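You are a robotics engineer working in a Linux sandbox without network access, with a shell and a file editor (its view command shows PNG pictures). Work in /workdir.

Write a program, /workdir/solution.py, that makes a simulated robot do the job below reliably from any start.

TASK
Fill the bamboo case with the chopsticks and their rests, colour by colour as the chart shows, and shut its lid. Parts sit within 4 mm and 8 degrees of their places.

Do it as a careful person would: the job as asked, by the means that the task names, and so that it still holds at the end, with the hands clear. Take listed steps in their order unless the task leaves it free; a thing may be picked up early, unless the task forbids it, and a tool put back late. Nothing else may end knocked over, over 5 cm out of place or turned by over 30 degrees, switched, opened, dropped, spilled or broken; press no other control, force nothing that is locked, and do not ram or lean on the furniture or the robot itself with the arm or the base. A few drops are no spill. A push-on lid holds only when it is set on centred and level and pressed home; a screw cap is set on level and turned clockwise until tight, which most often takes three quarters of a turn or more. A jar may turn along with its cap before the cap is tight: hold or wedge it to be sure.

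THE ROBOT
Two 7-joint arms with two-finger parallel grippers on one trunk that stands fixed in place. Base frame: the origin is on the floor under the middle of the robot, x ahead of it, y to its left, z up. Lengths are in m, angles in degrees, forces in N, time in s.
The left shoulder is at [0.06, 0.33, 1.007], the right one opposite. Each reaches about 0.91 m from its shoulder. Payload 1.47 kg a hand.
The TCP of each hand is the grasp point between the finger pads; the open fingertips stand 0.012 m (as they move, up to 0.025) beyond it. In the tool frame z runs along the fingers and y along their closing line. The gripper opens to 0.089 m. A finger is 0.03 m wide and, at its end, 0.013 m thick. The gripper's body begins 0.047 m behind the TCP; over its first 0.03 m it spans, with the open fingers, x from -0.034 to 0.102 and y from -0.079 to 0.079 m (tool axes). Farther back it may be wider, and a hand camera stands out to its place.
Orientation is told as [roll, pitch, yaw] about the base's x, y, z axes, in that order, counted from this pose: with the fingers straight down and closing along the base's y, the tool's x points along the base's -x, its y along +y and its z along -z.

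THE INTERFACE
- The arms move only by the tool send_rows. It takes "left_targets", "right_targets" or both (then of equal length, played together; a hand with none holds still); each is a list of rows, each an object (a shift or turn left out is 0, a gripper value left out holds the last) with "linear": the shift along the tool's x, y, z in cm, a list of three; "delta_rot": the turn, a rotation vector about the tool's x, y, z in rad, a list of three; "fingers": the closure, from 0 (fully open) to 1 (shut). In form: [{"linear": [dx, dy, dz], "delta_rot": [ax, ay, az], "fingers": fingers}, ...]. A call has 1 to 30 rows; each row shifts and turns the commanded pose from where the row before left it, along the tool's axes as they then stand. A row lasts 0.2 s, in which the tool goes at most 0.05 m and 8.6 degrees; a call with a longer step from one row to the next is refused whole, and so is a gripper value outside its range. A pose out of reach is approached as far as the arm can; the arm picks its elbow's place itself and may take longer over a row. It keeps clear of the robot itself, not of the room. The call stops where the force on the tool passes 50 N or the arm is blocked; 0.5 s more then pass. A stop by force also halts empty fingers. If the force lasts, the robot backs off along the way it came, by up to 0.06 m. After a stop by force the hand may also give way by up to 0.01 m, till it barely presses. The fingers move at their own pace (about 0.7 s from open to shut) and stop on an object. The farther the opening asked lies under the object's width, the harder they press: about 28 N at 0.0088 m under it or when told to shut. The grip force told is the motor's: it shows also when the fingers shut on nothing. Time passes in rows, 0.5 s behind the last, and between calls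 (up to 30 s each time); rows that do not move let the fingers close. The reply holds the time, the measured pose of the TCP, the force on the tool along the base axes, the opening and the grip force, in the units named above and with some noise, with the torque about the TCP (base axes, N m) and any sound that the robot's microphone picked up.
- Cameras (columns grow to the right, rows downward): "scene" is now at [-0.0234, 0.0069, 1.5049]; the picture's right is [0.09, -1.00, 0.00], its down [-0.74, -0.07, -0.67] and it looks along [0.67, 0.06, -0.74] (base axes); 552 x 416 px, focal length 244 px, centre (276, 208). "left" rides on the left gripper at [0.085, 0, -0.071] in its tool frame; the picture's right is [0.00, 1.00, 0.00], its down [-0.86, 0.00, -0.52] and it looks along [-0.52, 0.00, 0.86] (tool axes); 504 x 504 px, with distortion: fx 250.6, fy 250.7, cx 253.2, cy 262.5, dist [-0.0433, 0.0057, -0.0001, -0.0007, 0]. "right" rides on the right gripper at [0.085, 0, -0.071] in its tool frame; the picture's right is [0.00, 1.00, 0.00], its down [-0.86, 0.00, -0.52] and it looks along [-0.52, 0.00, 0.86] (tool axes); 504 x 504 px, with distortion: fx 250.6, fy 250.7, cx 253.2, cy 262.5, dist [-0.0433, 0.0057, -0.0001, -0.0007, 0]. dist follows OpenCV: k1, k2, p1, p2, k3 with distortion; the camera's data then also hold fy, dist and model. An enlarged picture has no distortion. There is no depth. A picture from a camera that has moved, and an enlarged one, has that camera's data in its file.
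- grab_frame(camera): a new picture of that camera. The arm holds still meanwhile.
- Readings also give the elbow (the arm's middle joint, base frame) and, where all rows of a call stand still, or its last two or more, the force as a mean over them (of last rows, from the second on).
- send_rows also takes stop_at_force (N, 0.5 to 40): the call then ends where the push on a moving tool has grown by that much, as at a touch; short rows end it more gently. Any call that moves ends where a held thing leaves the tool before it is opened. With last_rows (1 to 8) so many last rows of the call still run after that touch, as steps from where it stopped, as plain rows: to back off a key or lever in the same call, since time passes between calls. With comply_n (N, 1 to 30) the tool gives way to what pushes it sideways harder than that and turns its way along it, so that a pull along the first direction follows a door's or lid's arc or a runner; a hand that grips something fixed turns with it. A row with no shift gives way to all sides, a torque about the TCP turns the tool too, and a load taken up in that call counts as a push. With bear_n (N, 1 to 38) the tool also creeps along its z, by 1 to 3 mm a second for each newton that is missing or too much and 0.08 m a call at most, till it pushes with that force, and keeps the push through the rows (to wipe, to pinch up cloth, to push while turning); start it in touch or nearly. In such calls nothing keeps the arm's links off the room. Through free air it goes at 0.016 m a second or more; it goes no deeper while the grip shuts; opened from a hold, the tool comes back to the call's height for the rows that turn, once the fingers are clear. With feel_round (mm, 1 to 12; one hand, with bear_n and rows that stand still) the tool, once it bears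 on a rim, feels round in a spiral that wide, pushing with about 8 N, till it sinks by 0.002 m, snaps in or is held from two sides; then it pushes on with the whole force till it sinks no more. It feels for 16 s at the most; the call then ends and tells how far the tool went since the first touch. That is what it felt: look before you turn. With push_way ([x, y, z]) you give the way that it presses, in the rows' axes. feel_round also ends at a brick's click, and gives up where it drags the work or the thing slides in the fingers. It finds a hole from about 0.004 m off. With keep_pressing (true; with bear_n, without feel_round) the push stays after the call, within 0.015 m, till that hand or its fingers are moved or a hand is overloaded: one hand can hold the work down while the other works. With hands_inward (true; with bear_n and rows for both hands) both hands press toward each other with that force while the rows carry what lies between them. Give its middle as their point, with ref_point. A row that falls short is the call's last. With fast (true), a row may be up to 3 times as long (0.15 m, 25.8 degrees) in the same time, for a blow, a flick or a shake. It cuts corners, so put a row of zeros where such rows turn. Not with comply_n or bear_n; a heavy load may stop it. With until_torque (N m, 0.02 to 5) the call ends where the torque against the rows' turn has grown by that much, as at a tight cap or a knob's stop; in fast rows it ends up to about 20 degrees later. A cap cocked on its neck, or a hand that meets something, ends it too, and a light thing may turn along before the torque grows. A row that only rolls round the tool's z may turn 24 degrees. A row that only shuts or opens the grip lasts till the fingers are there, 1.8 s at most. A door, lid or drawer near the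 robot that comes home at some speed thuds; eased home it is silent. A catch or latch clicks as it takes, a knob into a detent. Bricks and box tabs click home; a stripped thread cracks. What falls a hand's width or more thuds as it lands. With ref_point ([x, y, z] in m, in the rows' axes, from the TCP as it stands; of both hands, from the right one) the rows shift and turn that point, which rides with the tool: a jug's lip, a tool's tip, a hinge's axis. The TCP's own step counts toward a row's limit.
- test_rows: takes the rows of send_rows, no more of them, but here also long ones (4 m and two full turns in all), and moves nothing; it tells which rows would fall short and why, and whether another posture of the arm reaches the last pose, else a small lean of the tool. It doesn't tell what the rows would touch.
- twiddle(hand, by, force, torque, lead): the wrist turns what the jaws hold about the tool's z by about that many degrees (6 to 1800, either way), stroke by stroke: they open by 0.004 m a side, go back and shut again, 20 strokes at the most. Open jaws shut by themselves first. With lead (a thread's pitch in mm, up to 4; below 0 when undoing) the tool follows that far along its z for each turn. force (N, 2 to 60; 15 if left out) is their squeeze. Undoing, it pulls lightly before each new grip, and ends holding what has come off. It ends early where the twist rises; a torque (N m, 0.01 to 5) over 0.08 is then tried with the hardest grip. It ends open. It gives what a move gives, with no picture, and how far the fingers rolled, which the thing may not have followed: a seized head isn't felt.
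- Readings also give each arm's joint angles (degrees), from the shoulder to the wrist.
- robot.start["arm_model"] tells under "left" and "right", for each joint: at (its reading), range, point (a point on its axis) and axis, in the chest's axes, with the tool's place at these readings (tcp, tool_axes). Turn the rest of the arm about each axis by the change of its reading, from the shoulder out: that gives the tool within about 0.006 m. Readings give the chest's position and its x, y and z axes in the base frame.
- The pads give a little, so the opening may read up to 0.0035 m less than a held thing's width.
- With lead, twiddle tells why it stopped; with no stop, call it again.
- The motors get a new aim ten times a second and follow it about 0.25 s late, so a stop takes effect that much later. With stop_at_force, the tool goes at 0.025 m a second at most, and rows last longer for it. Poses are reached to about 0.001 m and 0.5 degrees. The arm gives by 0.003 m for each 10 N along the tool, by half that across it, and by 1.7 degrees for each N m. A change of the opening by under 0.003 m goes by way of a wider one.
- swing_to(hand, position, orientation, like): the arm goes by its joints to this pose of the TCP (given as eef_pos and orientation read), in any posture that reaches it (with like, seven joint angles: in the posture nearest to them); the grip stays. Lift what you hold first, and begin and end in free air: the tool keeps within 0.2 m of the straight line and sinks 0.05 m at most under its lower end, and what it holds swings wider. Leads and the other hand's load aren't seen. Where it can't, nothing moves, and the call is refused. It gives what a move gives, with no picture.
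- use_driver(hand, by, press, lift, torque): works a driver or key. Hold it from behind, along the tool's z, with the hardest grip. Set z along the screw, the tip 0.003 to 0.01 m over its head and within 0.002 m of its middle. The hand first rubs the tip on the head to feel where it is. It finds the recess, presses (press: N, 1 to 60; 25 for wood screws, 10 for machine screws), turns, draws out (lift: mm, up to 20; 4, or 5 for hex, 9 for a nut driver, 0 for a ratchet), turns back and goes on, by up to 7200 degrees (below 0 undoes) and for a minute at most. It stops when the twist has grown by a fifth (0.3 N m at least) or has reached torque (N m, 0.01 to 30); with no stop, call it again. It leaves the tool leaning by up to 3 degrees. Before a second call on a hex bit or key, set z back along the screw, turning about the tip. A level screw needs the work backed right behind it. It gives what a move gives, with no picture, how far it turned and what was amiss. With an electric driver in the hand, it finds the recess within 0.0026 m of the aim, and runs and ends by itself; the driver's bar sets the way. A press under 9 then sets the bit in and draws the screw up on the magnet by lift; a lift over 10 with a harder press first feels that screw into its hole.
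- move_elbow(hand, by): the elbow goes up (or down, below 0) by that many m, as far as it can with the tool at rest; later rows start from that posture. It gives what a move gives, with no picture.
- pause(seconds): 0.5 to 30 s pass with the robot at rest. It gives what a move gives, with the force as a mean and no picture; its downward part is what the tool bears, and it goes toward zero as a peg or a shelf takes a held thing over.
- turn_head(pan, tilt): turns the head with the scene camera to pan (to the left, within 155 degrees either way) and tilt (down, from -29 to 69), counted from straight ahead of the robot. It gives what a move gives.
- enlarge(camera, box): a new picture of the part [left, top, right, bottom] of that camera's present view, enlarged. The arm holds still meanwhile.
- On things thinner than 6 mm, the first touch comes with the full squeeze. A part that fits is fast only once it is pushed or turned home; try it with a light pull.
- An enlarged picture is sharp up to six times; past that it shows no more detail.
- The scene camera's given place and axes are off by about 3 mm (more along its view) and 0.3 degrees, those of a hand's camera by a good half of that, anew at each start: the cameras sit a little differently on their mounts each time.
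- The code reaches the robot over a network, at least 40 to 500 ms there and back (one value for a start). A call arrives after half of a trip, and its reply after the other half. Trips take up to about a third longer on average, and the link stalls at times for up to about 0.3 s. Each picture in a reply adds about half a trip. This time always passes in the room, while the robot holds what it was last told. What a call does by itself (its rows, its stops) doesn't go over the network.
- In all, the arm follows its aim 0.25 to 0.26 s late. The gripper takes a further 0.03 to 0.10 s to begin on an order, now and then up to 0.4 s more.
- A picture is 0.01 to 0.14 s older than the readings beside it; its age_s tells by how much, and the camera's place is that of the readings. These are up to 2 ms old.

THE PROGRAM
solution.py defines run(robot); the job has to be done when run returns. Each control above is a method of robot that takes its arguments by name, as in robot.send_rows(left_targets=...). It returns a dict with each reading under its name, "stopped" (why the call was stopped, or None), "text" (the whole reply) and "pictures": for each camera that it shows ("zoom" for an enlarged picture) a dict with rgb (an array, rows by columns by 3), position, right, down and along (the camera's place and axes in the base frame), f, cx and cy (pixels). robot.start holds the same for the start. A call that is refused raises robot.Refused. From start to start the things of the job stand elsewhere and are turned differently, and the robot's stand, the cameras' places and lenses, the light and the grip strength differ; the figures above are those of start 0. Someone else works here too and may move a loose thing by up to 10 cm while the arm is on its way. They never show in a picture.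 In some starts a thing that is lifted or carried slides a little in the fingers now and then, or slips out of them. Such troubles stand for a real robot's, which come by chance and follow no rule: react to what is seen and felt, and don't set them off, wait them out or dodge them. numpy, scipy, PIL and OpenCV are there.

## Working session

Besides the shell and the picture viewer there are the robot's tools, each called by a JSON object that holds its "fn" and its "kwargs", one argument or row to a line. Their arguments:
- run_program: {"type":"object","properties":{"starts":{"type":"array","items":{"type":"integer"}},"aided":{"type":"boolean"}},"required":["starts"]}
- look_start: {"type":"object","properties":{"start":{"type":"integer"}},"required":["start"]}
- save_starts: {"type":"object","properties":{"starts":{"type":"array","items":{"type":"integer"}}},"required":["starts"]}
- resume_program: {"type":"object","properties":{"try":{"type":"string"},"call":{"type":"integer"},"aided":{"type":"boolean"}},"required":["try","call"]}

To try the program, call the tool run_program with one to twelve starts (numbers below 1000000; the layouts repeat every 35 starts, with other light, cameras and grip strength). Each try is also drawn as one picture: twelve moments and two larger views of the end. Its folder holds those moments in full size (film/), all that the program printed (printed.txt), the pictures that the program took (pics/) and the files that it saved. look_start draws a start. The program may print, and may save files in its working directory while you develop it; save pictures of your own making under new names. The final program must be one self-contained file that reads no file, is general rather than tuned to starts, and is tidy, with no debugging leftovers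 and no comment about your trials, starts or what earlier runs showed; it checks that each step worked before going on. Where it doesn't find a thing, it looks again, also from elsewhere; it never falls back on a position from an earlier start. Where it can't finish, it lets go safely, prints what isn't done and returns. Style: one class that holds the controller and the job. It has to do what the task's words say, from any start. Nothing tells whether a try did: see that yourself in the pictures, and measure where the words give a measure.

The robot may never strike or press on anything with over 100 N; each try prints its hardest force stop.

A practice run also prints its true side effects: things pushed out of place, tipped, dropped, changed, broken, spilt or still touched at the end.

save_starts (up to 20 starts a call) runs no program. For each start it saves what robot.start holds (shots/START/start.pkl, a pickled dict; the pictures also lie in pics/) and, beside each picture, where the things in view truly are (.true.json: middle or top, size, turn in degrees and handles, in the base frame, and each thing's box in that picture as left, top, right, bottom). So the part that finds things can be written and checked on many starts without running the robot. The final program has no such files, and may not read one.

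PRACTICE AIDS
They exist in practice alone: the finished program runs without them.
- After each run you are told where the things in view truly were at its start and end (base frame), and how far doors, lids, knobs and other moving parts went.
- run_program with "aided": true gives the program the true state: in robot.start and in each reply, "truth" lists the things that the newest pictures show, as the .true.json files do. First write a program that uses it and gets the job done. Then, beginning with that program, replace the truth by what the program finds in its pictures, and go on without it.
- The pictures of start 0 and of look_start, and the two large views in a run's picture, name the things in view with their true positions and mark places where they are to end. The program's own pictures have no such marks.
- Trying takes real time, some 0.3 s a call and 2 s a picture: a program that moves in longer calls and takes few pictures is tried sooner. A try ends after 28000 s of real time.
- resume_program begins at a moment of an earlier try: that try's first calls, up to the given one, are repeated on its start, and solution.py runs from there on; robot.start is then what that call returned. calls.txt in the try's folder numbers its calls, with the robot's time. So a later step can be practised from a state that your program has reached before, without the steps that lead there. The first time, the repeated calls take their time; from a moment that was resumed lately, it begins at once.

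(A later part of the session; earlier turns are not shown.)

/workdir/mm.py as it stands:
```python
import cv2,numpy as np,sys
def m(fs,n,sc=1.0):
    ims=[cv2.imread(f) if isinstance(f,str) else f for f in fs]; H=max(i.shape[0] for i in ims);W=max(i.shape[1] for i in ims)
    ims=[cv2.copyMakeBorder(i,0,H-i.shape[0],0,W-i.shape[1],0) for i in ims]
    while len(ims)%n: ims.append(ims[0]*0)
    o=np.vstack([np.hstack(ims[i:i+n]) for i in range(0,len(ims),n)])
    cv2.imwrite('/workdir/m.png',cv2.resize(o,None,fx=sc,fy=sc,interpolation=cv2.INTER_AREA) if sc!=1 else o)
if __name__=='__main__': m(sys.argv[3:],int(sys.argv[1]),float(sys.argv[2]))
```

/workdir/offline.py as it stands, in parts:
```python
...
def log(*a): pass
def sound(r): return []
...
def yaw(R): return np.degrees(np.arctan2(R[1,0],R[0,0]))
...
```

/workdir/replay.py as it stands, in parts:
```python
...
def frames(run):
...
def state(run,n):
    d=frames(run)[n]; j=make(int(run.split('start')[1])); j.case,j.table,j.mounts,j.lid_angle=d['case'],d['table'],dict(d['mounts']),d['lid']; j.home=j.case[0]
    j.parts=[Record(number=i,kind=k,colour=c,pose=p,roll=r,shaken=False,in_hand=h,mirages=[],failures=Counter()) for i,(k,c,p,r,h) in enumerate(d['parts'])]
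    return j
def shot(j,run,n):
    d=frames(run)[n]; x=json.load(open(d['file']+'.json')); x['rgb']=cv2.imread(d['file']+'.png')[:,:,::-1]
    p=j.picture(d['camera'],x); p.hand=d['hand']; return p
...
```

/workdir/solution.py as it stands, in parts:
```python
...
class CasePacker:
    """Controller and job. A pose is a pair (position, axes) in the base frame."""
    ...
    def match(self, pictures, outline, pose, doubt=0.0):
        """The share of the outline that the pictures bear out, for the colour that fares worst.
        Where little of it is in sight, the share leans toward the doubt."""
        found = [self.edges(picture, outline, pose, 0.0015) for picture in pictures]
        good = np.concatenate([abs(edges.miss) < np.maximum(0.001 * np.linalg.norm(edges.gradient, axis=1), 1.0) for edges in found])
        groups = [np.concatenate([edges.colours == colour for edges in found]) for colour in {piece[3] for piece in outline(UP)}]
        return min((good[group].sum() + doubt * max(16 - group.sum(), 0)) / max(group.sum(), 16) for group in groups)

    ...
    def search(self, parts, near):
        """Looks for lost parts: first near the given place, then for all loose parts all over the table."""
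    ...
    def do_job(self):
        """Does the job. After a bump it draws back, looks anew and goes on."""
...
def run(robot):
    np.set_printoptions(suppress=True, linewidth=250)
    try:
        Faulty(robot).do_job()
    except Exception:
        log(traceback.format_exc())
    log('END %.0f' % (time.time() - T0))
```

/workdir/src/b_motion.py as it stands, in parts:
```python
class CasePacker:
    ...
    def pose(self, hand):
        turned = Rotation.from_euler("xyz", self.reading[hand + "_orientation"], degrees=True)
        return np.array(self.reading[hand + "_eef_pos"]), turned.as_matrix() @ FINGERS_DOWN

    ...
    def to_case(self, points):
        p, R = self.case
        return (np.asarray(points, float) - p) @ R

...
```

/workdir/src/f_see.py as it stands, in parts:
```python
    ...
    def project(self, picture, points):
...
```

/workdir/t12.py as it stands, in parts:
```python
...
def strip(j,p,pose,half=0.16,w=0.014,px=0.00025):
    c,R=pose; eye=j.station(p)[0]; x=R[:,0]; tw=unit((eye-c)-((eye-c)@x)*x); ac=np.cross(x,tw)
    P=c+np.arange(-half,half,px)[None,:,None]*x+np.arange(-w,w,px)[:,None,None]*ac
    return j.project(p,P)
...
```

```bash
cd /workdir; cat src/h_job.py; cat ed.py replay.py sm.py
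```

```text
    # ------------------------------------------------------------------ looking round

    def views(self, target, distance, count, hands=None, varied=False):
        """Pictures of the target from so many different places, taken by the nearest hand that can."""
        for hand in hands or sorted(HANDS, key=lambda hand: np.linalg.norm(self.shoulder[hand] - target)):
            spots = self.viewpoints(hand, target, distance, (20, 40) if varied else (20,))
            yaw = self.heading(hand, self.aim[hand])[1]
            chosen = [min(spots, key=lambda spot: spot.lean + abs(spot.yaw - yaw) / 4)] if spots else []
            while 0 < len(chosen) < min(count, len(spots)):
                chosen.append(max(spots, key=lambda spot: min(
                    np.linalg.norm(spot.eye - other.eye) + (0.003 if varied else -0.0005) * angle_between(spot.pose[1], other.pose[1])
                    for other in chosen)))
            pictures = self.shoot(hand, chosen)
            if pictures:
                return pictures
        return []

    def shoot(self, hand, spots):
        return [self.snap(hand) for spot in sorted(spots, key=lambda spot: spot.yaw) if self.travel(hand, spot.pose, WIDE)]

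    def overview(self):
        """The sharp scene picture of the work and the chart."""
        x, y, _ = self.case[0]
        return self.panorama([(x + ahead, y + side, self.table + height) for ahead, height in ((-0.25, 0), (0.35, 0.2)) for side in (-0.45, 0.45)])

    def regain_case(self):
        """Finds the case and its lid anew, from afar and then closely. Gives the pictures."""
        log('    REGAIN CASE')
        before = self.case[0]
        for _ in range(3):
            for hand in HANDS:
                self.park(hand)
            scene = self.overview()
            if self.track_case([scene], FINE, 0.003) or self.spot_case(scene):
                self.spot_lid([scene])
                pictures = [scene] + self.views(self.from_case([0, -0.02, 0.01]), 0.25, 2)
                if self.track_case(pictures, FINE, 0.003):
                    self.spot_lid(pictures)
                    self.home = self.home + self.case[0] - before
                    return pictures
        raise RuntimeError("the case can't be found")

    def find_case(self):
        pan, tilt = self.robot.start["head pan, tilt"]
        for swing in 0, 30, -30:
            if swing:
                self.reading = self.robot.turn_head(pan=pan + swing, tilt=tilt)
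            if self.spot_case(self.panorama()):
                self.table = self.case[0][2]
                return
        raise RuntimeError("the case can't be found")

    def calibrate(self, scene):
        """Learns from views of the case how the cameras sit on their mounts, and the height of the table."""
        pictures = [scene]
        for hand in HANDS:
            pictures += self.views(self.from_case([0, -0.02, 0.01]), 0.27, 4, hands=[hand], varied=True)
        for radii in COARSE[1:], FINE[1:]:
            self.case = self.fit(pictures, self.case_outline, self.case, (0.02, 0.02, 0.01, 0, 0, 0.1), radii, calibrate=True)
        self.table = self.case[0][2]
        shares = [self.match([picture], self.case_outline, self.case) for picture in pictures]
        log('calibrated', np.round(shares, 2), np.round(1000 * self.case[0], 1), {c: np.round(1000 * m, 1) for c, m in self.mounts.items()})
        return min(shares[1:], default=0) > 0.6

    def read_chart(self, scene):
        _, chart = self.spot_chart(scene)
        for side in () if chart else (0.3, 0.0, -0.3):
            for picture in self.views(self.case[0] + [0.1, side, 0.1], 0.3, 4, varied=True):
                chart = chart or self.spot_chart(picture)[1]
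            if chart:
                break
        else:
            if not chart:
                raise RuntimeError("the chart can't be read")
        order, (x, y, _) = chart
        self.far_edge = x - 0.06
        board = np.stack(np.broadcast_arrays(x, y + np.arange(-0.34, 0.45, 0.03)[:, None], self.table + np.arange(0, 0.28, 0.03)), -1)
        self.fixtures.append(self.balls(board, 0.025))
        # Of a pair, the stick with less room beside it goes in first.
        self.slots = [Record(kind=kind, colour=colour, v=(2 - row) * ROW_PITCH + side * first * PAIR_HALF, part=None)
                      for row, (colour, first) in enumerate(zip(order, (1, 1, 1, 1, -1)))
                      for kind, side in (("chopstick", 1), ("chopstick", -1), ("rest", 0))]
        log('chart', order, x, y)

    def confirm(self, part):
        """Looks at the part from close by. Tells whether it is there, or can't be seen from there."""
        guess, mark = part.pose, self.hallmark(part.kind, part.pose)
        log('  CLOSER')
        pictures = [picture for picture in self.views(mark, 0.22, 2) if self.shows(picture, part.kind, guess)]
        if pictures and not self.spot_part(part, pictures, guess[0], 0.06, 0.55):
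            log('  MIRAGE', part.colour, part.kind, guess[0])
            part.mirages.append(guess)
        return part.pose is not None

    def judge_roll(self, part):
        """Notes which way up a rest lies. That shows in the bow of its long edges, seen aslant from both sides."""
        def slant(spot):
            return unit(spot.eye - p) @ R[:, 1]

        (p, R), scores = part.pose, {}
        spots = {hand: self.viewpoints(hand, p, 0.17, (30, 45)) for hand in HANDS}
        hand = max(HANDS, key=lambda hand: np.ptp([0] + [slant(spot) for spot in spots[hand]]) - np.linalg.norm(self.shoulder[hand] - p))
        pictures = self.shoot(hand, [max(spots[hand], key=lambda spot: side * slant(spot) - abs(spot.yaw - 180) / 2000)
                                     for side in (-1, 1) if spots[hand]])
        for part.roll in 0, 90, 180, 270:
            scores[part.roll] = sum(self.snugness(picture, partial(self.part_outline, part), part.pose) for picture in pictures)
        part.roll, part.shaken = max(scores, key=lambda roll: scores[roll] + 0.06 * (roll == 0)), False
        log('    ROLL', part.colour, part.roll, np.round(list(scores.values()), 2), np.round([slant(picture) for picture in pictures], 2), self.in_case(p), self.err(part, part.pose))

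    def find_parts(self, parts, pictures):
        """Seeks the lost ones among the parts in the pictures, and looks more closely where these leave a doubt."""
        middle = np.array([self.far_edge - 0.3, self.case[0][1]])
        for part in sorted((part for part in parts if not part.pose), key=lambda part: part.colour == "black"):
            for _ in range(2):
                if not 0 < self.spot_part(part, pictures, middle, np.array([0.3, 0.55]), 0.5) < DOUBTFUL or self.confirm(part):
                    break
            if part.pose: log('  known', part.colour, part.kind, np.round(part.pose[0], 3), part.roll, self.err(part, part.pose))
        return all(part.pose for part in parts)

    def search(self, parts, near):
        """Looks for lost parts: first near the given place, then for all loose parts all over the table."""
        x, y, _ = self.case[0]
        places = [(x + ahead, y + side) for ahead in (-0.05, -0.2, 0.1) for side in (0.27, -0.27, 0.0)]
        log('  SEARCH', [(part.colour, part.kind) for part in parts if not part.pose], near)
        if self.find_parts(parts, self.views(np.array([*near[:2], self.table]), 0.27, 2)):
            return
        scene = self.regain_case()[0]
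        if self.find_parts(parts, [scene]):
            return
        for place in places:
            pictures = self.views(np.array([*place, self.table]), 0.27, 2)
            self.drop_mirages(pictures)
            if self.find_parts(self.loose_parts(), pictures + [scene]):
                return

    def loose_parts(self):
        return [part for part in self.parts if all(slot.part is not part for slot in self.slots)]

    def drop_mirages(self, pictures):
        """Forgets the parts whose places the pictures show empty."""
        for part in self.loose_parts():
            if part.pose and any(self.in_sight(picture, self.part_balls(part)[:, :3] + 0.004 * UP).all() for picture in pictures):
                if self.fit_part(part, pictures, part.pose).share < 0.3:
                    log('  GONE', part.colour, part.kind)
                    part.pose = None

    def survey(self):
        for hand in HANDS:
            self.unfold(hand)
        self.find_case()
        for _ in range(3):
            scene = self.overview()
            self.mounts = {camera: np.zeros(6) for camera in self.mounts}
            if self.track_case([scene], FINE, 0.005) or self.spot_case(scene):
                self.spot_lid([scene])
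                if not self.slots:
                    self.read_chart(scene)
                if self.calibrate(scene):
                    break
            for hand in HANDS:
                self.park(hand)
        else:
            raise RuntimeError("the cameras don't agree on where the case is")
        self.home = self.case[0]
        pictures = [scene]
        for side in -0.27, 0.27:
            pictures += self.views(self.case[0] + [-0.02, side, 0], 0.3, 2)
        self.spot_lid(pictures)
        if not self.find_parts(self.parts, pictures):
            self.search(self.parts, self.case[0])
        rails = np.vstack([line((x, -0.02, 0.003), (x, 0.02, 0.003), 0.004) for x in (-RACK_RAIL, RACK_RAIL)])
        self.fixtures += [self.balls(part.pose[0] + rails @ part.pose[1].T, 0.003) for part in self.parts if part.pose and self.is_racked(part)]

    # ------------------------------------------------------------------ the job

    def is_seated(self, pose, slot, slack):
        """Whether a part at this pose sits in the slot: neither end lies aside, or up on a wall."""
        (p, R), (q, S) = pose, self.seat(slot)
        half, stray = (STICK_HALF, 0.004) if slot.kind == "chopstick" else (REST_HALF[0], 0.0045)
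        middle, way = (p - q) @ S, half * R[:, 0] @ S
        if slot.kind == "chopstick" and way[0] < 0:
            return False
        _, aside, high = np.array([1, abs(middle[1]), middle[2]]) + abs(way)
        return abs(middle[:2]).max() < 0.003 * slack and aside < stray * slack and high < (0.0045 if slot.kind == "chopstick" else 0.003)

    def candidates(self, slot, near):
        """The loose parts that suit the slot. Lost ones are sought, first near the given place."""
        parts = [part for part in self.loose_parts() if (part.kind, part.colour) == (slot.kind, slot.colour)]
        if not all(part.pose for part in parts):
            self.search(parts, near)
        for part in parts:
            if part.pose and part.shaken and part.kind == "rest":
                self.judge_roll(part)
        return [part for part in parts if part.pose]

    def fill(self, slot):
        """Brings a part of the slot's kind and colour to sit in it."""
        last, stuck = None, False
        for attempt in range(12):
            parts = self.candidates(slot, self.pose(last.hand)[0] if last else self.case[0])
            for part in parts:
                if not part.roll and self.is_seated(part.pose, slot, 1.5 if stuck else 1.0 if attempt < 3 else 1.3):
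                    slot.part, part.pose = part, self.seat(slot)
                    log('  SEATED')
                    return
            if not parts or self.reading["clock"] > PATIENCE:
                return
            parts = [part for part in parts if self.in_case(part.pose[0]) or (last and part is last.part)] or parts
            seat = self.seat(slot)
            plans = [plan for plan in (self.plan_next(part, seat) for part in parts) if plan]
            if plans:
                last = max(plans, key=lambda plan: (plan.seat is not seat, plan.cost))
                plan = last; log(slot.colour, slot.kind, '%.3f' % slot.v, plan.hand, 'cost %.1f' % plan.cost, plan.grip.name, 'pitch %.0f' % np.degrees(np.arcsin(plan.grip.pose[1][0, 2])), 'rolls', plan.pick.roll, plan.drop.roll, 'direct' if plan.seat is seat else 'STOPOVER', 'clock', self.reading['clock'], '%.0f' % (time.time() - T0), 'droop %.3f' % self.droop(plan.hand))
                self.carry_out(last)
            elif not stuck:
                self.confirm(parts[0])
            elif not self.make_room(parts[0], slot):
                if self.is_mirage(parts[0], parts[0].pose):
                    return
                parts[0].mirages.append(parts[0].pose)
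                parts[0].pose = None
            stuck = not plans

    def carry_out(self, plan):
        """Moves the part as planned, and looks how it lies then."""
        hand, part = plan.hand, plan.part
        if self.droop(hand) > 0.03 or part.failures:
            self.park(hand)
        if self.take(plan) and self.put(plan):
            hover = self.aim[hand]
            part.shaken |= not self.examine(hand, part, [hover, self.aside(hand, part, hover, self.opening(hand))])

    def make_room(self, part, slot):
        """Shifts the case so that the part can be brought to its slot. Tells whether there was a way."""
        shift = self.plan_room(part, slot)
        log('  ROOM', shift)
        if shift is not None:
            self.slide_case(shift)
        return shift is not None

    def inspect(self):
        """Looks over the filled case and takes back the slots whose parts aren't seen in them."""
        def borne_out(slot, pictures):
            seen = self.fit_part(slot.part, pictures, self.seat(slot))
            log('  inspect', slot.colour, slot.kind, '%.2f' % seen.share, np.round(1000 * (seen.pose[0] - self.seat(slot)[0]) @ self.case[1], 1), np.round(np.degrees(rotvec(self.case[1].T @ seen.pose[1])), 1), self.err(slot.part, self.seat(slot)))
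            return seen.share > 0.5 and self.is_seated(seen.pose, slot, 1.5)

        pictures = [picture for u in (-0.09, 0.06) for picture in self.views(self.from_case([u, -0.02, 0.01]), 0.22, 2)]
        if not (pictures and self.track_case(pictures)):
            pictures = self.regain_case()
        for slot in self.slots:
            if slot.part and not borne_out(slot, pictures) and not borne_out(slot, self.views(slot.part.pose[0], 0.19, 3) or pictures):
                slot.part.pose, slot.part.shaken, slot.part = None, True, None

    def pack(self):
        for _ in range(3):
            for slot in self.slots:
                if not slot.part:
                    self.fill(slot)
            self.inspect()
            missing = ["%s %s" % (slot.colour, slot.kind) for slot in self.slots if not slot.part]
            if not missing:
                return
        raise RuntimeError("not in its place: " + ", ".join(missing))

    def withdraw(self):
        """Lets go of what the hands hold and takes them away from the work."""
        for hand in HANDS:
            if self.held[hand]:
                self.set_down(hand)
        for hand in HANDS if self.case else ():
            if not self.is_parked(hand):
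                self.move(hand, [self.backed(self.aim[hand], 0.04, 0.08)], touch=15)
                self.park(hand)

    def do_job(self):
        """Does the job. After a bump it draws back, looks anew and goes on."""
        for _ in range(4):
            try:
                self.withdraw()
                if self.home is None:
                    self.survey()
                else:
                    self.regain_case()
                self.pack()
                self.shut_lid()
                print("Done: the case is packed and its lid is shut.")
                return
            except (InterruptedError, RuntimeError, self.robot.Refused) as error:
                trouble = error
                log('TROUBLE', error)
            if not isinstance(trouble, InterruptedError):
                break
        with suppress(InterruptedError, self.robot.Refused):
            self.withdraw()
        log('NOT DONE', trouble)
        print("Not done: %s. %d of %d parts are packed and the lid isn't shut."
              % (trouble, len(self.parts) - len(self.loose_parts()), len(self.parts)))
def sub(f,a,b):
    f='/workdir/src/'+[x for x in __import__('os').listdir('/workdir/src') if x.startswith(f)][0]
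    s=open(f).read(); assert s.count(a)==1,(f,a,s.count(a)); open(f,'w').write(s.replace(a,b))
def cut(f,start,end,new):
    f='/workdir/src/'+[x for x in __import__('os').listdir('/workdir/src') if x.startswith(f)][0]
    s=open(f).read(); assert s.count(start)==1,(f,start); i=s.index(start); k=s.index(end,i+1) if end else len(s)
    open(f,'w').write(s[:i]+new+s[k:])
from offline import *
import mm,re
_C={}
def frames(run):
    if run not in _C:
        D=[];f=open(f'/workdir/runs/{run}/dump.pkl','rb')
        while True:
            try: D.append(pickle.load(f))
            except EOFError: break
        fs=[x[:-4] for x in sorted(glob.glob(f'/workdir/runs/{run}/pics/*_[lr]*.png')) if '/000_' not in x]
        k=0
        for d in D:
            while k<len(fs) and np.linalg.norm(np.array(json.load(open(fs[k]+'.json'))['position'])-d['eye'])>3e-4: k+=1
            d['file']=fs[k] if k<len(fs) else None; k+=1
        _C[run]=D
    return _C[run]
def state(run,n):
    d=frames(run)[n]; j=make(int(run.split('start')[1])); j.case,j.table,j.mounts,j.lid_angle=d['case'],d['table'],dict(d['mounts']),d['lid']; j.home=j.case[0]
    j.parts=[Record(number=i,kind=k,colour=c,pose=p,roll=r,shaken=False,in_hand=h,mirages=[],failures=Counter()) for i,(k,c,p,r,h) in enumerate(d['parts'])]
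    return j
def shot(j,run,n):
    d=frames(run)[n]; x=json.load(open(d['file']+'.json')); x['rgb']=cv2.imread(d['file']+'.png')[:,:,::-1]
    p=j.picture(d['camera'],x); p.hand=d['hand']; return p
def true_pose(run,n,kind,colour,near):
    name=colour+(' chopstick' if kind=='chopstick' else ' chopstick rest')
    c=[t for t in frames(run)[n]['things'] if t['name']==name]
    return min(c,key=lambda t:np.linalg.norm(np.array(t['centre'])-near)) if c else None
def panos(j,run):
    fs=[x[:-4] for x in sorted(glob.glob(f'/workdir/runs/{run}/pics/*.png')) if '/000_' not in x]; out=[]
    def rd(f): x=json.load(open(f+'.json')); x['rgb']=cv2.imread(f+'.png')[:,:,::-1]; return x
    for i,f in enumerate(fs):
        if f.endswith('scene') and i+1<len(fs) and fs[i+1].endswith('zoom'):
            D={'scene':rd(f)}; k=i+1
            while k<len(fs) and fs[k].endswith('zoom'): D['tile%d'%k]=rd(fs[k]); k+=1
            yield pano(j,D)
# summary of a run's logs
import re,sys,glob,numpy as np
def vs(l): return [np.array([float(x) for x in m.replace(',',' ').split()]) for m in re.findall(r'\[([-\d., e+]+)\]',l)]
for f in sorted(glob.glob(f'runs/{sys.argv[1]}_start*/log.txt')):
    L=[l.rstrip() for l in open(f) if not l.startswith('      ')]; s=f.split('start')[1].split('/')[0]; o=[]; cur=None; n=0
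    for i,l in enumerate(L):
        if re.match(r'(red|yellow|green|blue|black) ',l):
            w=l.split(); new=w[0]+w[1][0]+w[2]
            if new==cur: o.append('again:'+w[0]+w[1][0]+('/stop' if 'STOPOVER' in prev else ''))
            cur=new; prev=l; n=0
        if l.startswith('    lifted'): n=-1
        if l.startswith('    creep') and n<0:
            n-=1
            if n==-3: o.append('feel:'+cur)
        if l.startswith('    examine') and 'TRUE' in l:
            v=vs(l); top=v[-1][1]
            if n<0 and top>0.7645: o.append('HIGH:'+cur)
            if n==0 and (np.linalg.norm(v[0])>6 or float(l.split()[3])<0.55): o.append('MOVED?:'+cur)
        for k in ('SLIPPED','PUT BACK','NO ROUTE','MOVE FAILED','SEARCH','REGAIN','CLOSER','SOUND','GONE','ROOM','DRAG','Traceback','NOT DONE','MIRAGE','OUT OF REACH','TROUBLE','INJECTED','ROLL'):
            if k in l: o.append(k)
    out=[]
    for x in o:
        if out and out[-1][0]==x: out[-1][1]+=1
        else: out.append([x,1])
    print(s,L[-1],' '.join(x+('*%d'%k if k>1 else '') for x,k in out)[:500])
```

```bash
cd /workdir; cp -r src src_023
cat > fin.py <<'EOF'
# builds the final solution.py from src without the debug calls
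import glob,re,ast
src=''.join(open(f).read() for f in sorted(glob.glob('/workdir/src/*.py')))
out=[]
for l in src.split('\n'):
    s=l.strip()
    if s.startswith('log(') or re.match(r'if .*: log\(',s) or re.match(r'\w+ = \w+; log\(',s): continue
    out.append(l)
s='\n'.join(out).rstrip('\n')+'\n\n\ndef run(robot):\n    CasePacker(robot).do_job()\n'
assert not re.search(r'(?<![.\w])log\(',s) and 'self.err' not in s and 'sound(' not in s
ast.parse(s)
open('/workdir/solution.py','w').write(s)
print(len(s.split('\n')),'lines; longest',max(map(len,s.split('\n'))))
EOF
python fin.py; python -c "import solution"; python -m pyflakes solution.py 2>/dev/null; cat offline.py; ls runs | tail -15; df -h /workdir | tail -1
```

```text
1704 lines; longest 155
import sys,pickle,json,time,types,glob,numpy as np
np.set_printoptions(suppress=True,linewidth=200,precision=2)
def log(*a): pass
def sound(r): return []
exec(''.join(open(f).read() for f in sorted(glob.glob('/workdir/src/*.py'))))
class Rob: pass
def truth(s):
    T={}
    for c in ['scene','left','right']:
        for t in json.load(open(f'/workdir/shots/{s%35}/pics/000_{c}.true.json'))['things']: T[(t['name'],tuple(t['centre']))]=t
    return [t for t in T.values() if 'yaw' in t and 'lid' not in t['name']]
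def make(s):
    r=Rob(); r.start=pickle.load(open(f'/workdir/shots/{s%35}/start.pkl','rb')); j=CasePacker(r); j.table=0.74; j.parts=[]
    for t in truth(s):
        c=np.array(t['centre']); R=turn('z',t['yaw'])
        if 'case' in t['name']: j.case=(np.array([c[0],c[1],0.74]),R)
        elif t['name'].split()[0] in COLOURS:
            kind='rest' if t['name'].endswith('rest') else 'chopstick'; c[2]=0.7485 if kind=='rest' else 0.758
            j.parts.append(Record(number=len(j.parts),kind=kind,colour=t['name'].split()[0],pose=(c,R),roll=0,shaken=False,mirages=[],failures=Counter()))
            if kind=='chopstick':
                for e in (-1,1): j.fixtures.append(j.balls(c+line((e*RACK_RAIL,-0.014,0.003),(e*RACK_RAIL,0.014,0.003),0.004)@R.T,0.003))
    j.slots=[Record(kind=k,colour=c,v=(2-r)*ROW_PITCH+sd*(1 if r<4 else -1)*PAIR_HALF,part=None) for r,c in enumerate(COLOURS) for k,sd in (('chopstick',1),('chopstick',-1),('rest',0))]
    j.home=j.case[0]; return j
def yaw(R): return np.degrees(np.arctan2(R[1,0],R[0,0]))
def pic(j,name,d):
    p=j.picture(name.split('_')[0] if name[0] in 'lr' else 'scene',d); p.hand=d.get('hand'); return p
def pano(j,D):
    w=D['scene']; canvas=cv2.resize(np.float32(w['rgb']),None,fx=3,fy=3,interpolation=cv2.INTER_CUBIC); base=canvas.copy()
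    for k in D:
        if not k.startswith('tile'): continue
        z=D[k]; sc=3*w['f']/z['f']; sh=[3*w[c]-sc*(z[c]-0.5)-0.5 for c in('cx','cy')]
        l,t=int(sh[0])+2,int(sh[1])+2; r,b=l+548,t+412
        sharp=cv2.warpAffine(np.float32(z['rgb']),np.column_stack([sc*np.eye(2),sh]),(r,b),flags=cv2.INTER_CUBIC,borderMode=cv2.BORDER_REPLICATE)[t:,l:]
        reg=canvas[t:b,l:r]; reg[:]=sharp*np.median((reg+1)/(sharp.clip(0)+1))
    return j.picture('scene',{**w,'rgb':canvas.clip(0,255),**{k:3*w[k] for k in('f','cx','cy')}})
def overlay(j,p,outline,pose,size=360,pad=12,radius=0.0015):
    E=j.edges(p,outline,pose,radius); P,g,m=E.points,E.gradient,E.miss
    if not len(P): return np.zeros((size,size,3),np.uint8)
    u=j.project(p,P); c=(u.min(0)+u.max(0))/2; sc=size/((u.max(0)-u.min(0)).max()+2*pad)
    im=cv2.warpAffine(p.rgb.astype(np.uint8)[:,:,::-1],np.column_stack([sc*np.eye(2),size/2-sc*(c-0.5)-0.5]),(size,size),flags=cv2.INTER_CUBIC)
    for q,e,gg in zip((u-c)*sc+size/2-0.5,m,g):
        ok=abs(e)<max(0.0008*np.linalg.norm(gg),1.0)
        cv2.circle(im,tuple(np.round(q*16).astype(int)),18,(255,255,0) if ok else (255,0,255),-1,cv2.LINE_AA,4)
    return im
CasePacker.err=lambda *a:''
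022_start1102
022_start1103
022_start1105
022_start1106
023_start1107
023_start1108
023_start1109
023_start1110
023_start1112
023_start1113
023_start1114
023_start1115
023_start1116
023_start1117
023_start1118
/dev/vda        252G  2.9G   79G   4% /
```

{"fn": "run_program", "kwargs": {
  "starts": [2001,2002]
}}

```text
start 2001: the program ran to its end; ended at 781 s after 534 calls; force stops 0; side effects: none; picture: runs/024_start2001/film.png
truly, at the start (base frame, m): bamboo case middle [0.707, 0.041, 0.753], turned -91.0 degrees; red chopstick rest middle [0.556, -0.147, 0.748], turned -179.0 degrees; red chopstick middle [0.75, 0.333, 0.758], turned 0.0 degrees; red chopstick middle [0.75, -0.235, 0.758], turned 180.0 degrees; yellow chopstick rest middle [0.543, 0.381, 0.748], turned 124.0 degrees; yellow chopstick middle [0.75, 0.277, 0.758], turned 0.0 degrees; yellow chopstick middle [0.75, -0.291, 0.758], turned 180.0 degrees; green chopstick rest middle [0.544, -0.282, 0.748], turned 29.0 degrees; green chopstick middle [0.75, 0.361, 0.758], turned 0.0 degrees; green chopstick middle [0.75, -0.263, 0.758], turned 180.0 degrees; blue chopstick rest middle [0.528, 0.188, 0.748], turned -95.0 degrees; blue chopstick middle [0.75, 0.249, 0.758], turned 0.0 degrees; blue chopstick middle [0.75, -0.207, 0.758], turned 180.0 degrees; black chopstick rest middle [0.582, -0.215, 0.748], turned -16.0 degrees; black chopstick middle [0.75, 0.305, 0.758], turned 0.0 degrees; black chopstick middle [0.75, -0.179, 0.758], turned 180.0 degrees
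truly, at the end (base frame, m): bamboo case middle [0.707, 0.042, 0.753], turned -91.0 degrees; red chopstick rest middle [0.785, 0.158, 0.753], turned 90.0 degrees; red chopstick middle [0.79, 0.007, 0.758], turned -91.0 degrees; red chopstick middle [0.774, 0.008, 0.758], turned -91.0 degrees; yellow chopstick rest middle [0.746, 0.158, 0.753], turned 89.0 degrees; yellow chopstick middle [0.753, 0.006, 0.758], turned -91.0 degrees; yellow chopstick middle [0.737, 0.007, 0.758], turned -91.0 degrees; green chopstick rest middle [0.708, 0.157, 0.753], turned -91.0 degrees; green chopstick middle [0.715, 0.008, 0.758], turned -91.0 degrees; green chopstick middle [0.698, 0.009, 0.758], turned -91.0 degrees; blue chopstick rest middle [0.671, 0.16, 0.753], turned 89.0 degrees; blue chopstick middle [0.676, 0.008, 0.758], turned -91.0 degrees; blue chopstick middle [0.66, 0.01, 0.758], turned -91.0 degrees; black chopstick rest middle [0.633, 0.159, 0.753], turned -91.0 degrees; black chopstick middle [0.638, 0.01, 0.758], turned -91.0 degrees; black chopstick middle [0.623, 0.011, 0.758], turned -91.0 degrees
Done: the case is packed and its lid is shut.

start 2002: the program ran to its end; ended at 1018 s after 576 calls; force stops 0; side effects: none; picture: runs/024_start2002/film.png
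truly, at the start (base frame, m): bamboo case middle [0.605, 0.085, 0.753], turned -90.0 degrees; red chopstick rest middle [0.502, -0.136, 0.748], turned 65.0 degrees; red chopstick middle [0.7, 0.383, 0.758], turned 0.0 degrees; red chopstick middle [0.7, -0.185, 0.758], turned 180.0 degrees; yellow chopstick rest middle [0.511, 0.424, 0.748], turned -96.0 degrees; yellow chopstick middle [0.7, 0.327, 0.758], turned 0.0 degrees; yellow chopstick middle [0.7, -0.241, 0.758], turned 180.0 degrees; green chopstick rest middle [0.504, -0.245, 0.748], turned -12.0 degrees; green chopstick middle [0.7, 0.411, 0.758], turned 0.0 degrees; green chopstick middle [0.7, -0.213, 0.758], turned 180.0 degrees; blue chopstick rest middle [0.524, 0.33, 0.748], turned 122.0 degrees; blue chopstick middle [0.7, 0.299, 0.758], turned 0.0 degrees; blue chopstick middle [0.7, -0.157, 0.758], turned 180.0 degrees; black chopstick rest middle [0.511, -0.188, 0.748], turned -6.0 degrees; black chopstick middle [0.7, 0.355, 0.758], turned 0.0 degrees; black chopstick middle [0.7, -0.129, 0.758], turned 180.0 degrees
truly, at the end (base frame, m): bamboo case middle [0.603, 0.084, 0.753], turned -90.0 degrees; red chopstick rest middle [0.679, 0.201, 0.753], turned 90.0 degrees; red chopstick middle [0.687, 0.05, 0.758], turned -90.0 degrees; red chopstick middle [0.672, 0.051, 0.758], turned -90.0 degrees; yellow chopstick rest middle [0.641, 0.2, 0.753], turned 89.0 degrees; yellow chopstick middle [0.634, 0.05, 0.758], turned -90.0 degrees; yellow chopstick middle [0.649, 0.05, 0.758], turned -90.0 degrees; green chopstick rest middle [0.602, 0.201, 0.753], turned 90.0 degrees; green chopstick middle [0.596, 0.05, 0.758], turned -90.0 degrees; green chopstick middle [0.611, 0.051, 0.758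], turned -90.0 degrees; blue chopstick rest middle [0.564, 0.2, 0.753], turned 90.0 degrees; blue chopstick middle [0.558, 0.05, 0.758], turned -90.0 degrees; blue chopstick middle [0.573, 0.051, 0.758], turned -90.0 degrees; black chopstick rest middle [0.527, 0.201, 0.753], turned 90.0 degrees; black chopstick middle [0.535, 0.05, 0.758], turned -90.0 degrees; black chopstick middle [0.52, 0.051, 0.758], turned -90.0 degrees
Done: the case is packed and its lid is shut.
```

```bash
cd /workdir; python sm.py 023; cat ends.py; ls runs/023_start1107 runs/023_start1107/film
```

```text
1107 END 4203 INJECTED SLIPPED SEARCH ROLL again:redr again:redr/stop INJECTED SLIPPED SEARCH ROLL again:redr INJECTED SLIPPED SEARCH REGAIN CLOSER MIRAGE CLOSER MIRAGE CLOSER MIRAGE feel:yellowr0.038 MOVE FAILED*2 feel:greenr0.000 MOVE FAILED PUT BACK ROLL again:greenr INJECTED SLIPPED SEARCH ROLL again:greenr MOVE FAILED*2 feel:greenr0.000 MOVE FAILED PUT BACK ROLL again:greenr MOVE FAILED*2 feel:greenr0.000 MOVE FAILED PUT BACK ROLL again:greenr MOVE FAILED feel:greenr0.000 MOVE FAILED*3 PUT BACK ROLL agai
1108 END 2498 INJECTED SLIPPED SEARCH CLOSER again:redc*2 MOVED?:redc0.084 SEARCH REGAIN CLOSER MIRAGE CLOSER MIRAGE CLOSER MIRAGE CLOSER MIRAGE CLOSER MIRAGE CLOSER MIRAGE again:redc INJECTED SLIPPED SEARCH REGAIN again:redc INJECTED SLIPPED SEARCH ROLL again:greenr INJECTED SLIPPED SEARCH ROLL again:greenr
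1109 END 3409 HIGH:yellowc0.046 again:yellowc*2 INJECTED SLIPPED SEARCH CLOSER again:greenc INJECTED SLIPPED SEARCH REGAIN CLOSER again:greenc INJECTED SLIPPED SEARCH CLOSER again:bluec*4 INJECTED SLIPPED SEARCH CLOSER again:bluec again:bluec/stop CLOSER ROOM SEARCH CLOSER MIRAGE CLOSER ROOM feel:bluer-0.038 HIGH:bluer-0.038 SEARCH ROLL again:bluer MOVED?:bluer-0.038 CLOSER ROLL ROOM SEARCH CLOSER MIRAGE CLOSER MIRAGE REGAIN CLOSER MIRAGE GONE CLOSER MIRAGE CLOSER*2 MIRAGE CLOSER ROLL ROOM again:blackc again:
1110 END 6697 CLOSER INJECTED SLIPPED SEARCH REGAIN MOVED?:greenc0.008 again:greenc INJECTED SLIPPED SEARCH CLOSER*2 MIRAGE SEARCH REGAIN CLOSER ROOM SEARCH REGAIN INJECTED SLIPPED SEARCH REGAIN CLOSER MIRAGE CLOSER MIRAGE GONE CLOSER*2 MIRAGE SEARCH REGAIN SEARCH REGAIN CLOSER MIRAGE SEARCH REGAIN INJECTED SLIPPED SEARCH ROLL again:bluer MOVE FAILED*2 feel:blackr-0.076 PUT BACK ROLL again:blackr MOVE FAILED feel:blackr-0.076 PUT BACK ROLL again:blackr feel:blackr-0.076 HIGH:blackr-0.076 HIGH:yellowc0.030 aga
1112 END 3549 INJECTED SLIPPED SEARCH again:yellowc MOVED?:yellowc0.046 SEARCH CLOSER again:yellowc INJECTED SLIPPED SEARCH again:bluec INJECTED SLIPPED SEARCH CLOSER MIRAGE REGAIN CLOSER again:blackc MOVED?:blackc-0.068 SEARCH CLOSER MIRAGE SEARCH CLOSER MIRAGE CLOSER MIRAGE REGAIN CLOSER MIRAGE SEARCH CLOSER MIRAGE REGAIN CLOSER MIRAGE CLOSER MOVED?:blackc-0.068 SEARCH REGAIN SEARCH REGAIN CLOSER MIRAGE SEARCH REGAIN CLOSER MIRAGE CLOSER MIRAGE TROUBLE NOT DONE
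1113 END 2760 CLOSER*3 INJECTED SLIPPED SEARCH again:redc HIGH:redc0.084 feel:yellowr0.038 INJECTED SLIPPED SEARCH ROLL again:greenr feel:greenr0.000 again:bluec INJECTED SLIPPED SEARCH ROLL again:bluer ROLL again:bluer/stop ROLL again:bluer/stop again:blackc INJECTED SLIPPED SEARCH REGAIN CLOSER MIRAGE CLOSER MIRAGE CLOSER MIRAGE CLOSER*2 MIRAGE SEARCH REGAIN ROOM SEARCH REGAIN CLOSER ROOM feel:blackr-0.076 CLOSER ROOM CLOSER ROOM TROUBLE NOT DONE
1114 END 5732 INJECTED SLIPPED SEARCH REGAIN again:yellowc SEARCH REGAIN SEARCH REGAIN MOVED?:yellowr0.038 SEARCH again:yellowr again:bluec again:blackc HIGH:blackc-0.068 again:blackc INJECTED SLIPPED SEARCH CLOSER ROLL again:blackr ROLL again:blackr/stop ROLL again:blackr/stop ROLL again:blackr/stop INJECTED SLIPPED SEARCH CLOSER ROLL again:blackr MOVED?:blackr-0.076 SEARCH REGAIN CLOSER MIRAGE CLOSER MIRAGE CLOSER MIRAGE SEARCH CLOSER REGAIN CLOSER*2 GONE CLOSER ROOM SEARCH CLOSER MIRAGE CLOSER MIRAGE REGAI
1115 END 4652 CLOSER INJECTED SLIPPED SEARCH again:greenc INJECTED SLIPPED SEARCH REGAIN CLOSER MIRAGE CLOSER MIRAGE CLOSER MIRAGE again:blackc MOVED?:blackr-0.076 MOVE FAILED feel:blackr-0.076 PUT BACK ROLL again:blackr INJECTED SLIPPED SEARCH ROLL again:blackr MOVE FAILED feel:blackr-0.076 PUT BACK ROLL again:blackr INJECTED SLIPPED SEARCH CLOSER NO ROUTE ROLL again:blackr MOVED?:blackr-0.076 SEARCH REGAIN CLOSER*2 MIRAGE SEARCH REGAIN CLOSER MIRAGE CLOSER again:blackr MOVED?:blackr-0.076 SEARCH REGAIN CLOS
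1116 END 3686 CLOSER INJECTED SLIPPED SEARCH again:redc INJECTED SLIPPED SEARCH again:redc feel:redr0.076 INJECTED SLIPPED SEARCH CLOSER MIRAGE REGAIN CLOSER MIRAGE CLOSER MIRAGE INJECTED SLIPPED SEARCH ROLL CLOSER ROOM REGAIN again:yellowr again:yellowr/stop*2 feel:yellowr0.038 feel:greenr0.000 PUT BACK ROLL again:greenr feel:greenr0.000 PUT BACK ROLL again:greenr feel:greenr0.000 feel:bluer-0.038 HIGH:bluer-0.038 again:bluer*2 feel:blackr-0.076 SEARCH REGAIN CLOSER ROLL MOVED?:bluer-0.038 again:bluer/stop*3
1117 END 2137 CLOSER INJECTED SLIPPED SEARCH ROLL CLOSER ROOM SEARCH CLOSER MIRAGE CLOSER MIRAGE REGAIN GONE INJECTED SLIPPED SEARCH CLOSER ROLL again:yellowr ROLL again:yellowr/stop ROLL again:yellowr/stop ROLL again:yellowr/stop INJECTED SLIPPED SEARCH ROLL again:yellowr INJECTED SLIPPED SEARCH CLOSER ROLL again:greenr feel:greenr0.000 HIGH:greenr0.000 again:greenr feel:greenr0.000 HIGH:greenr0.000 feel:blackr-0.076 SEARCH CLOSER MOVED?:redr0.076 again:redr/stop feel:redr0.076 REGAIN ROLL CLOSER ROOM CLOSER
1118 END 3786 CLOSER INJECTED SLIPPED SEARCH ROLL again:redr INJECTED SLIPPED SEARCH again:yellowc INJECTED SLIPPED SEARCH again:greenc INJECTED SLIPPED SEARCH CLOSER ROLL CLOSER ROLL ROOM REGAIN ROOM SEARCH ROLL ROOM SEARCH REGAIN HIGH:bluec-0.030 again:bluec HIGH:bluec-0.030 again:bluec HIGH:bluec-0.030 again:bluec HIGH:bluec-0.030 again:bluec HIGH:bluec-0.030 again:bluec HIGH:bluec-0.030 again:bluec HIGH:bluec-0.030 again:bluec HIGH:bluec-0.030 again:bluec HIGH:bluec-0.030 again:bluec HIGH:bluec-0.030 agai
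import sys,glob,cv2,numpy as np
o=[]
for d in sorted(glob.glob(f'runs/{sys.argv[1]}_start*')):
    im=cv2.imread(sorted(glob.glob(d+'/film/*.png'))[-1]); h,w=im.shape[:2]
    im=cv2.resize(im[int(h*.2):int(h*.7),int(w*.25):int(w*.8)],(400,272),interpolation=cv2.INTER_CUBIC); cv2.putText(im,d.split('start')[1],(4,16),0,0.6,(0,255,255),2); o.append(im)
while len(o)%4: o.append(o[0]*0)
cv2.imwrite('m.png',np.vstack([np.hstack(o[i:i+4]) for i in range(0,len(o),4)]))
runs/023_start1107:
calls.txt
dump.pkl
film
film.png
log.txt
pics
printed.txt
solution.py

runs/023_start1107/film:
00_0s.png
01_52s.png
02_170s.png
03_281s.png
04_434s.png
05_660s.png
06_1011s.png
07_1247s.png
08_1540s.png
09_1860s.png
10_2419s.png
11_2712s.png
```

```bash
cd /workdir; cat > drops.py <<'EOF'
from replay import *
import re
def events(tag):
    for f in sorted(glob.glob(f'runs/{tag}_start*/log.txt')):
        run=f.split('/')[1]; L=[l.rstrip() for l in open(f)]; n=-1; cur=None
        for i,l in enumerate(L):
            m=re.match(r'      #(\d+)',l)
            if m: n=int(m.group(1))
            if re.match(r'(red|yellow|green|blue|black) ',l): cur=l.split()
            if 'SLIPPED' in l:
                k=i; ns=[]
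                while k<len(L) and not re.match(r'(red|yellow|green|blue|black) ',L[k]):
                    m=re.match(r'      #(\d+)',L[k])
                    if m: ns.append(int(m.group(1)))
                    k+=1
                yield Record(run=run,colour=cur[0],kind=cur[1],before=n,ns=ns,line=i,nxt=L[k] if k<len(L) else '')
def fallen(e):
    D=frames(e.run); name=e.colour+(' chopstick' if e.kind=='chopstick' else ' chopstick rest')
    j=state(e.run,e.ns[0]); known=[p.pose[0] for p in j.parts if p.pose and (p.kind,p.colour)==(e.kind,e.colour)]
    for n in e.ns:
        for t in D[n]['things']:
            if t['name']==name and all(np.linalg.norm(np.array(t['centre'])-k)>0.005 for k in known): return j,t,n
    return j,None,None
if __name__=='__main__':
    for i,e in enumerate(events(sys.argv[1])):
        j,t,n=fallen(e)
        print(i,e.run[-4:],e.colour,e.kind,e.ns[0],len(e.ns),'line',e.line,*([np.round(1000*j.to_case(t['centre'])),'yaw',round((t['yaw']-yaw(j.case[1])+180)%360-180),'tilt',t['tilt'],t['foot_top_z']] if t else []),'|',' '.join(e.nxt.split()[:2]))
    print(t)
EOF
python drops.py 023
```

```text
0 1107 red rest 24 4 line 109 [ 6. 45. 14.] yaw 176 tilt 0 [0.745, 0.762] | red rest
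1 1107 red rest 34 4 line 140 [ 31. -38.  14.] yaw 26 tilt 0 [0.745, 0.762] | red rest
2 1107 yellow chopstick 50 28 line 190 [-63.  35.  27.] yaw 29 tilt 4 [0.76, 0.773] | yellow rest
3 1107 green rest 100 4 line 490 [-11. -42.  14.] yaw 173 tilt 0 [0.745, 0.762] | green rest
4 1108 red chopstick 14 4 line 62 [-42.  68.  21.] yaw 6 tilt 90 [0.745, 0.777] | red chopstick
5 1108 red chopstick 58 8 line 383 [-42.  68.  21.] yaw 6 tilt 90 [0.745, 0.777] | red chopstick
6 1108 green rest 108 4 line 575 [253. -81.   8.] yaw 111 tilt 0 [0.74, 0.757] | green rest
7 1108 green rest 114 4 line 596 [217. -66.   8.] yaw 120 tilt 0 [0.74, 0.757] | green rest
8 1109 green chopstick 51 4 line 204 [173.  21.  29.] yaw -6 tilt 91 [0.759, 0.778] | green chopstick
9 1109 green chopstick 57 6 line 240 [107.  10.  24.] yaw -2 tilt 90 [0.743, 0.785] | green chopstick
10 1109 blue chopstick 80 4 line 326 [183.  -1.   3.] yaw -76 tilt 179 [0.738, 0.748] | blue chopstick
11 1109 blue chopstick 97 4 line 391 [-17. -25.  20.] yaw 7 tilt 6 [0.745, 0.775] | blue chopstick
12 1110 yellow chopstick 36 22 line 141 [-190.   41.   24.] yaw 95 tilt 1 [0.757, 0.77] | yellow rest
13 1110 green chopstick 72 52 line 336 [-141.   25.   30.] yaw 12 tilt 44 [0.759, 0.78] | green rest
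14 1110 green rest 126 52 line 807 [-58. -12.  27.] yaw 159 tilt 90 [0.745, 0.789] | blue chopstick
15 1110 blue rest 231 4 line 2247 [ -96. -146.    8.] yaw -105 tilt 0 [0.74, 0.757] | blue rest
16 1112 yellow chopstick 29 2 line 134 [135.  34.  35.] yaw -11 tilt 14 [0.745, 0.804] | yellow chopstick
17 1112 blue chopstick 69 2 line 298 [108.  -3.  28.] yaw -33 tilt 43 [0.756, 0.779] | blue chopstick
18 1112 black chopstick 93 14 line 385 [-113.  -30.   29.] yaw 46 tilt 21 [0.762, 0.775] | black chopstick
19 1113 red chopstick 20 2 line 158 [-140.   34.   30.] yaw 37 tilt 90 [0.766, 0.774] | red chopstick
20 1113 green rest 64 4 line 315 [221. -75.   8.] yaw 27 tilt 0 [0.74, 0.757] | green rest
21 1113 blue rest 90 4 line 404 [-66. -21.  30.] yaw -59 tilt 65 [0.759, 0.781] | blue rest
22 1113 black chopstick 123 44 line 506 [  9. -69.  25.] yaw 13 tilt 0 [0.761, 0.768] | black rest
23 1114 yellow chopstick 29 22 line 110 [133.  30.  33.] yaw -16 tilt 47 [0.758, 0.786] | yellow chopstick
24 1114 black rest 160 6 line 800 [  42. -147.    9.] yaw -44 tilt 90 [0.74, 0.756] | black rest
25 1114 black rest 184 6 line 881 [-67. -82.  31.] yaw -155 tilt 38 [0.752, 0.787] | black rest
26 1114 red chopstick 306 122 line 1981 [33. 75. 26.] yaw 6 tilt 96 [0.761, 0.769] | 
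27 1115 green chopstick 46 2 line 193 [272.  31.  31.] yaw -88 tilt 14 [0.74, 0.801] | green chopstick
28 1115 blue chopstick 70 28 line 274 [-63. -38.  28.] yaw 27 tilt 79 [0.76, 0.773] | blue rest
29 1115 black rest 125 4 line 581 [-80. -78.  32.] yaw 167 tilt 9 [0.759, 0.783] | black rest
30 1115 black rest 136 5 line 620 [-103.  -83.   25.] yaw -32 tilt 110 [0.745, 0.783] | black rest
31 1116 red chopstick 16 2 line 88 [-290.   60.   24.] yaw 11 tilt 44 [0.757, 0.77] | red chopstick
32 1116 red chopstick 25 2 line 121 [286. 114.  26.] yaw -61 tilt 1 [0.762, 0.771] | red chopstick
33 1116 yellow chopstick 44 28 line 191 [-74.  16.  28.] yaw 46 tilt 44 [0.761, 0.774] | yellow rest
34 1116 yellow rest 74 8 line 415 [-183.    0.   19.] yaw -164 tilt 148 [0.74, 0.779] | yellow rest
35 1117 red rest 26 32 line 119 [-130.   85.   27.] yaw -172 tilt 28 [0.749, 0.786] | yellow chopstick
36 1117 yellow rest 70 6 line 274 [-220.   14.   20.] yaw 177 tilt 142 [0.74, 0.78] | yellow rest
37 1117 yellow rest 96 4 line 345 [-118.   31.   18.] yaw 95 tilt 0 [0.75, 0.767] | yellow rest
38 1117 green rest 117 6 line 413 [ 53. -28.  21.] yaw 95 tilt 90 [0.745, 0.777] | green rest
39 1118 red rest 26 4 line 133 [ 23. -12.  13.] yaw 137 tilt 0 [0.745, 0.762] | red rest
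40 1118 yellow chopstick 37 2 line 170 [207.  39.  28.] yaw -18 tilt 46 [0.759, 0.776] | yellow chopstick
41 1118 green chopstick 56 2 line 240 [265.  31.  26.] yaw -74 tilt 1 [0.762, 0.771] | green chopstick
42 1118 green rest 70 38 line 288 [-65. -24.  23.] yaw 129 tilt 69 [0.744, 0.781] | blue chopstick
{'name': 'green chopstick rest', 'centre': [0.597, 0.201, 0.763], 'size': [0.044, 0.016, 0.017], 'yaw': 46.0, 'tilt': 69, 'foot_top_z': [0.744, 0.781]}
```

```bash
cd /workdir; cat > drop_m.py <<'EOF'
from drops import *
E=list(events('023')); o=[]
for i in map(int,sys.argv[1:]):
    e=E[i]; j,t,n=fallen(e); best=None
    for n in e.ns[:8]:
        if not frames(e.run)[n]['file']: continue
        j=state(e.run,n); p=shot(j,e.run,n); u=j.project(p,np.array([t['centre']]))[0]
        d=np.linalg.norm(u-[252,230])
        if best is None or d<best[0]: best=d,p,u
    _,p,u=best; sc=1.3 if e.kind=='chopstick' else 3
    im=cv2.warpAffine(p.rgb.astype(np.uint8)[:,:,::-1],np.column_stack([sc*np.eye(2),190-sc*u]),(380,380),flags=cv2.INTER_CUBIC)
    cv2.putText(im,f'{i} {e.colour} {e.kind}',(4,16),0,0.55,(0,255,255),2); o.append(im)
while len(o)%4: o.append(o[0]*0)
cv2.imwrite('m.png',np.vstack([np.hstack(o[i:i+4]) for i in range(0,len(o),4)]))
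EOF
python drop_m.py 2 12 13 18 22 23 26 28 33 11 4 16
```

```text
Traceback (most recent call last):
  File "/workdir/drop_m.py", line 10, in <module>
    _,p,u=best; sc=1.3 if e.kind=='chopstick' else 3
    ^^^^^
TypeError: cannot unpack non-iterable NoneType object
```

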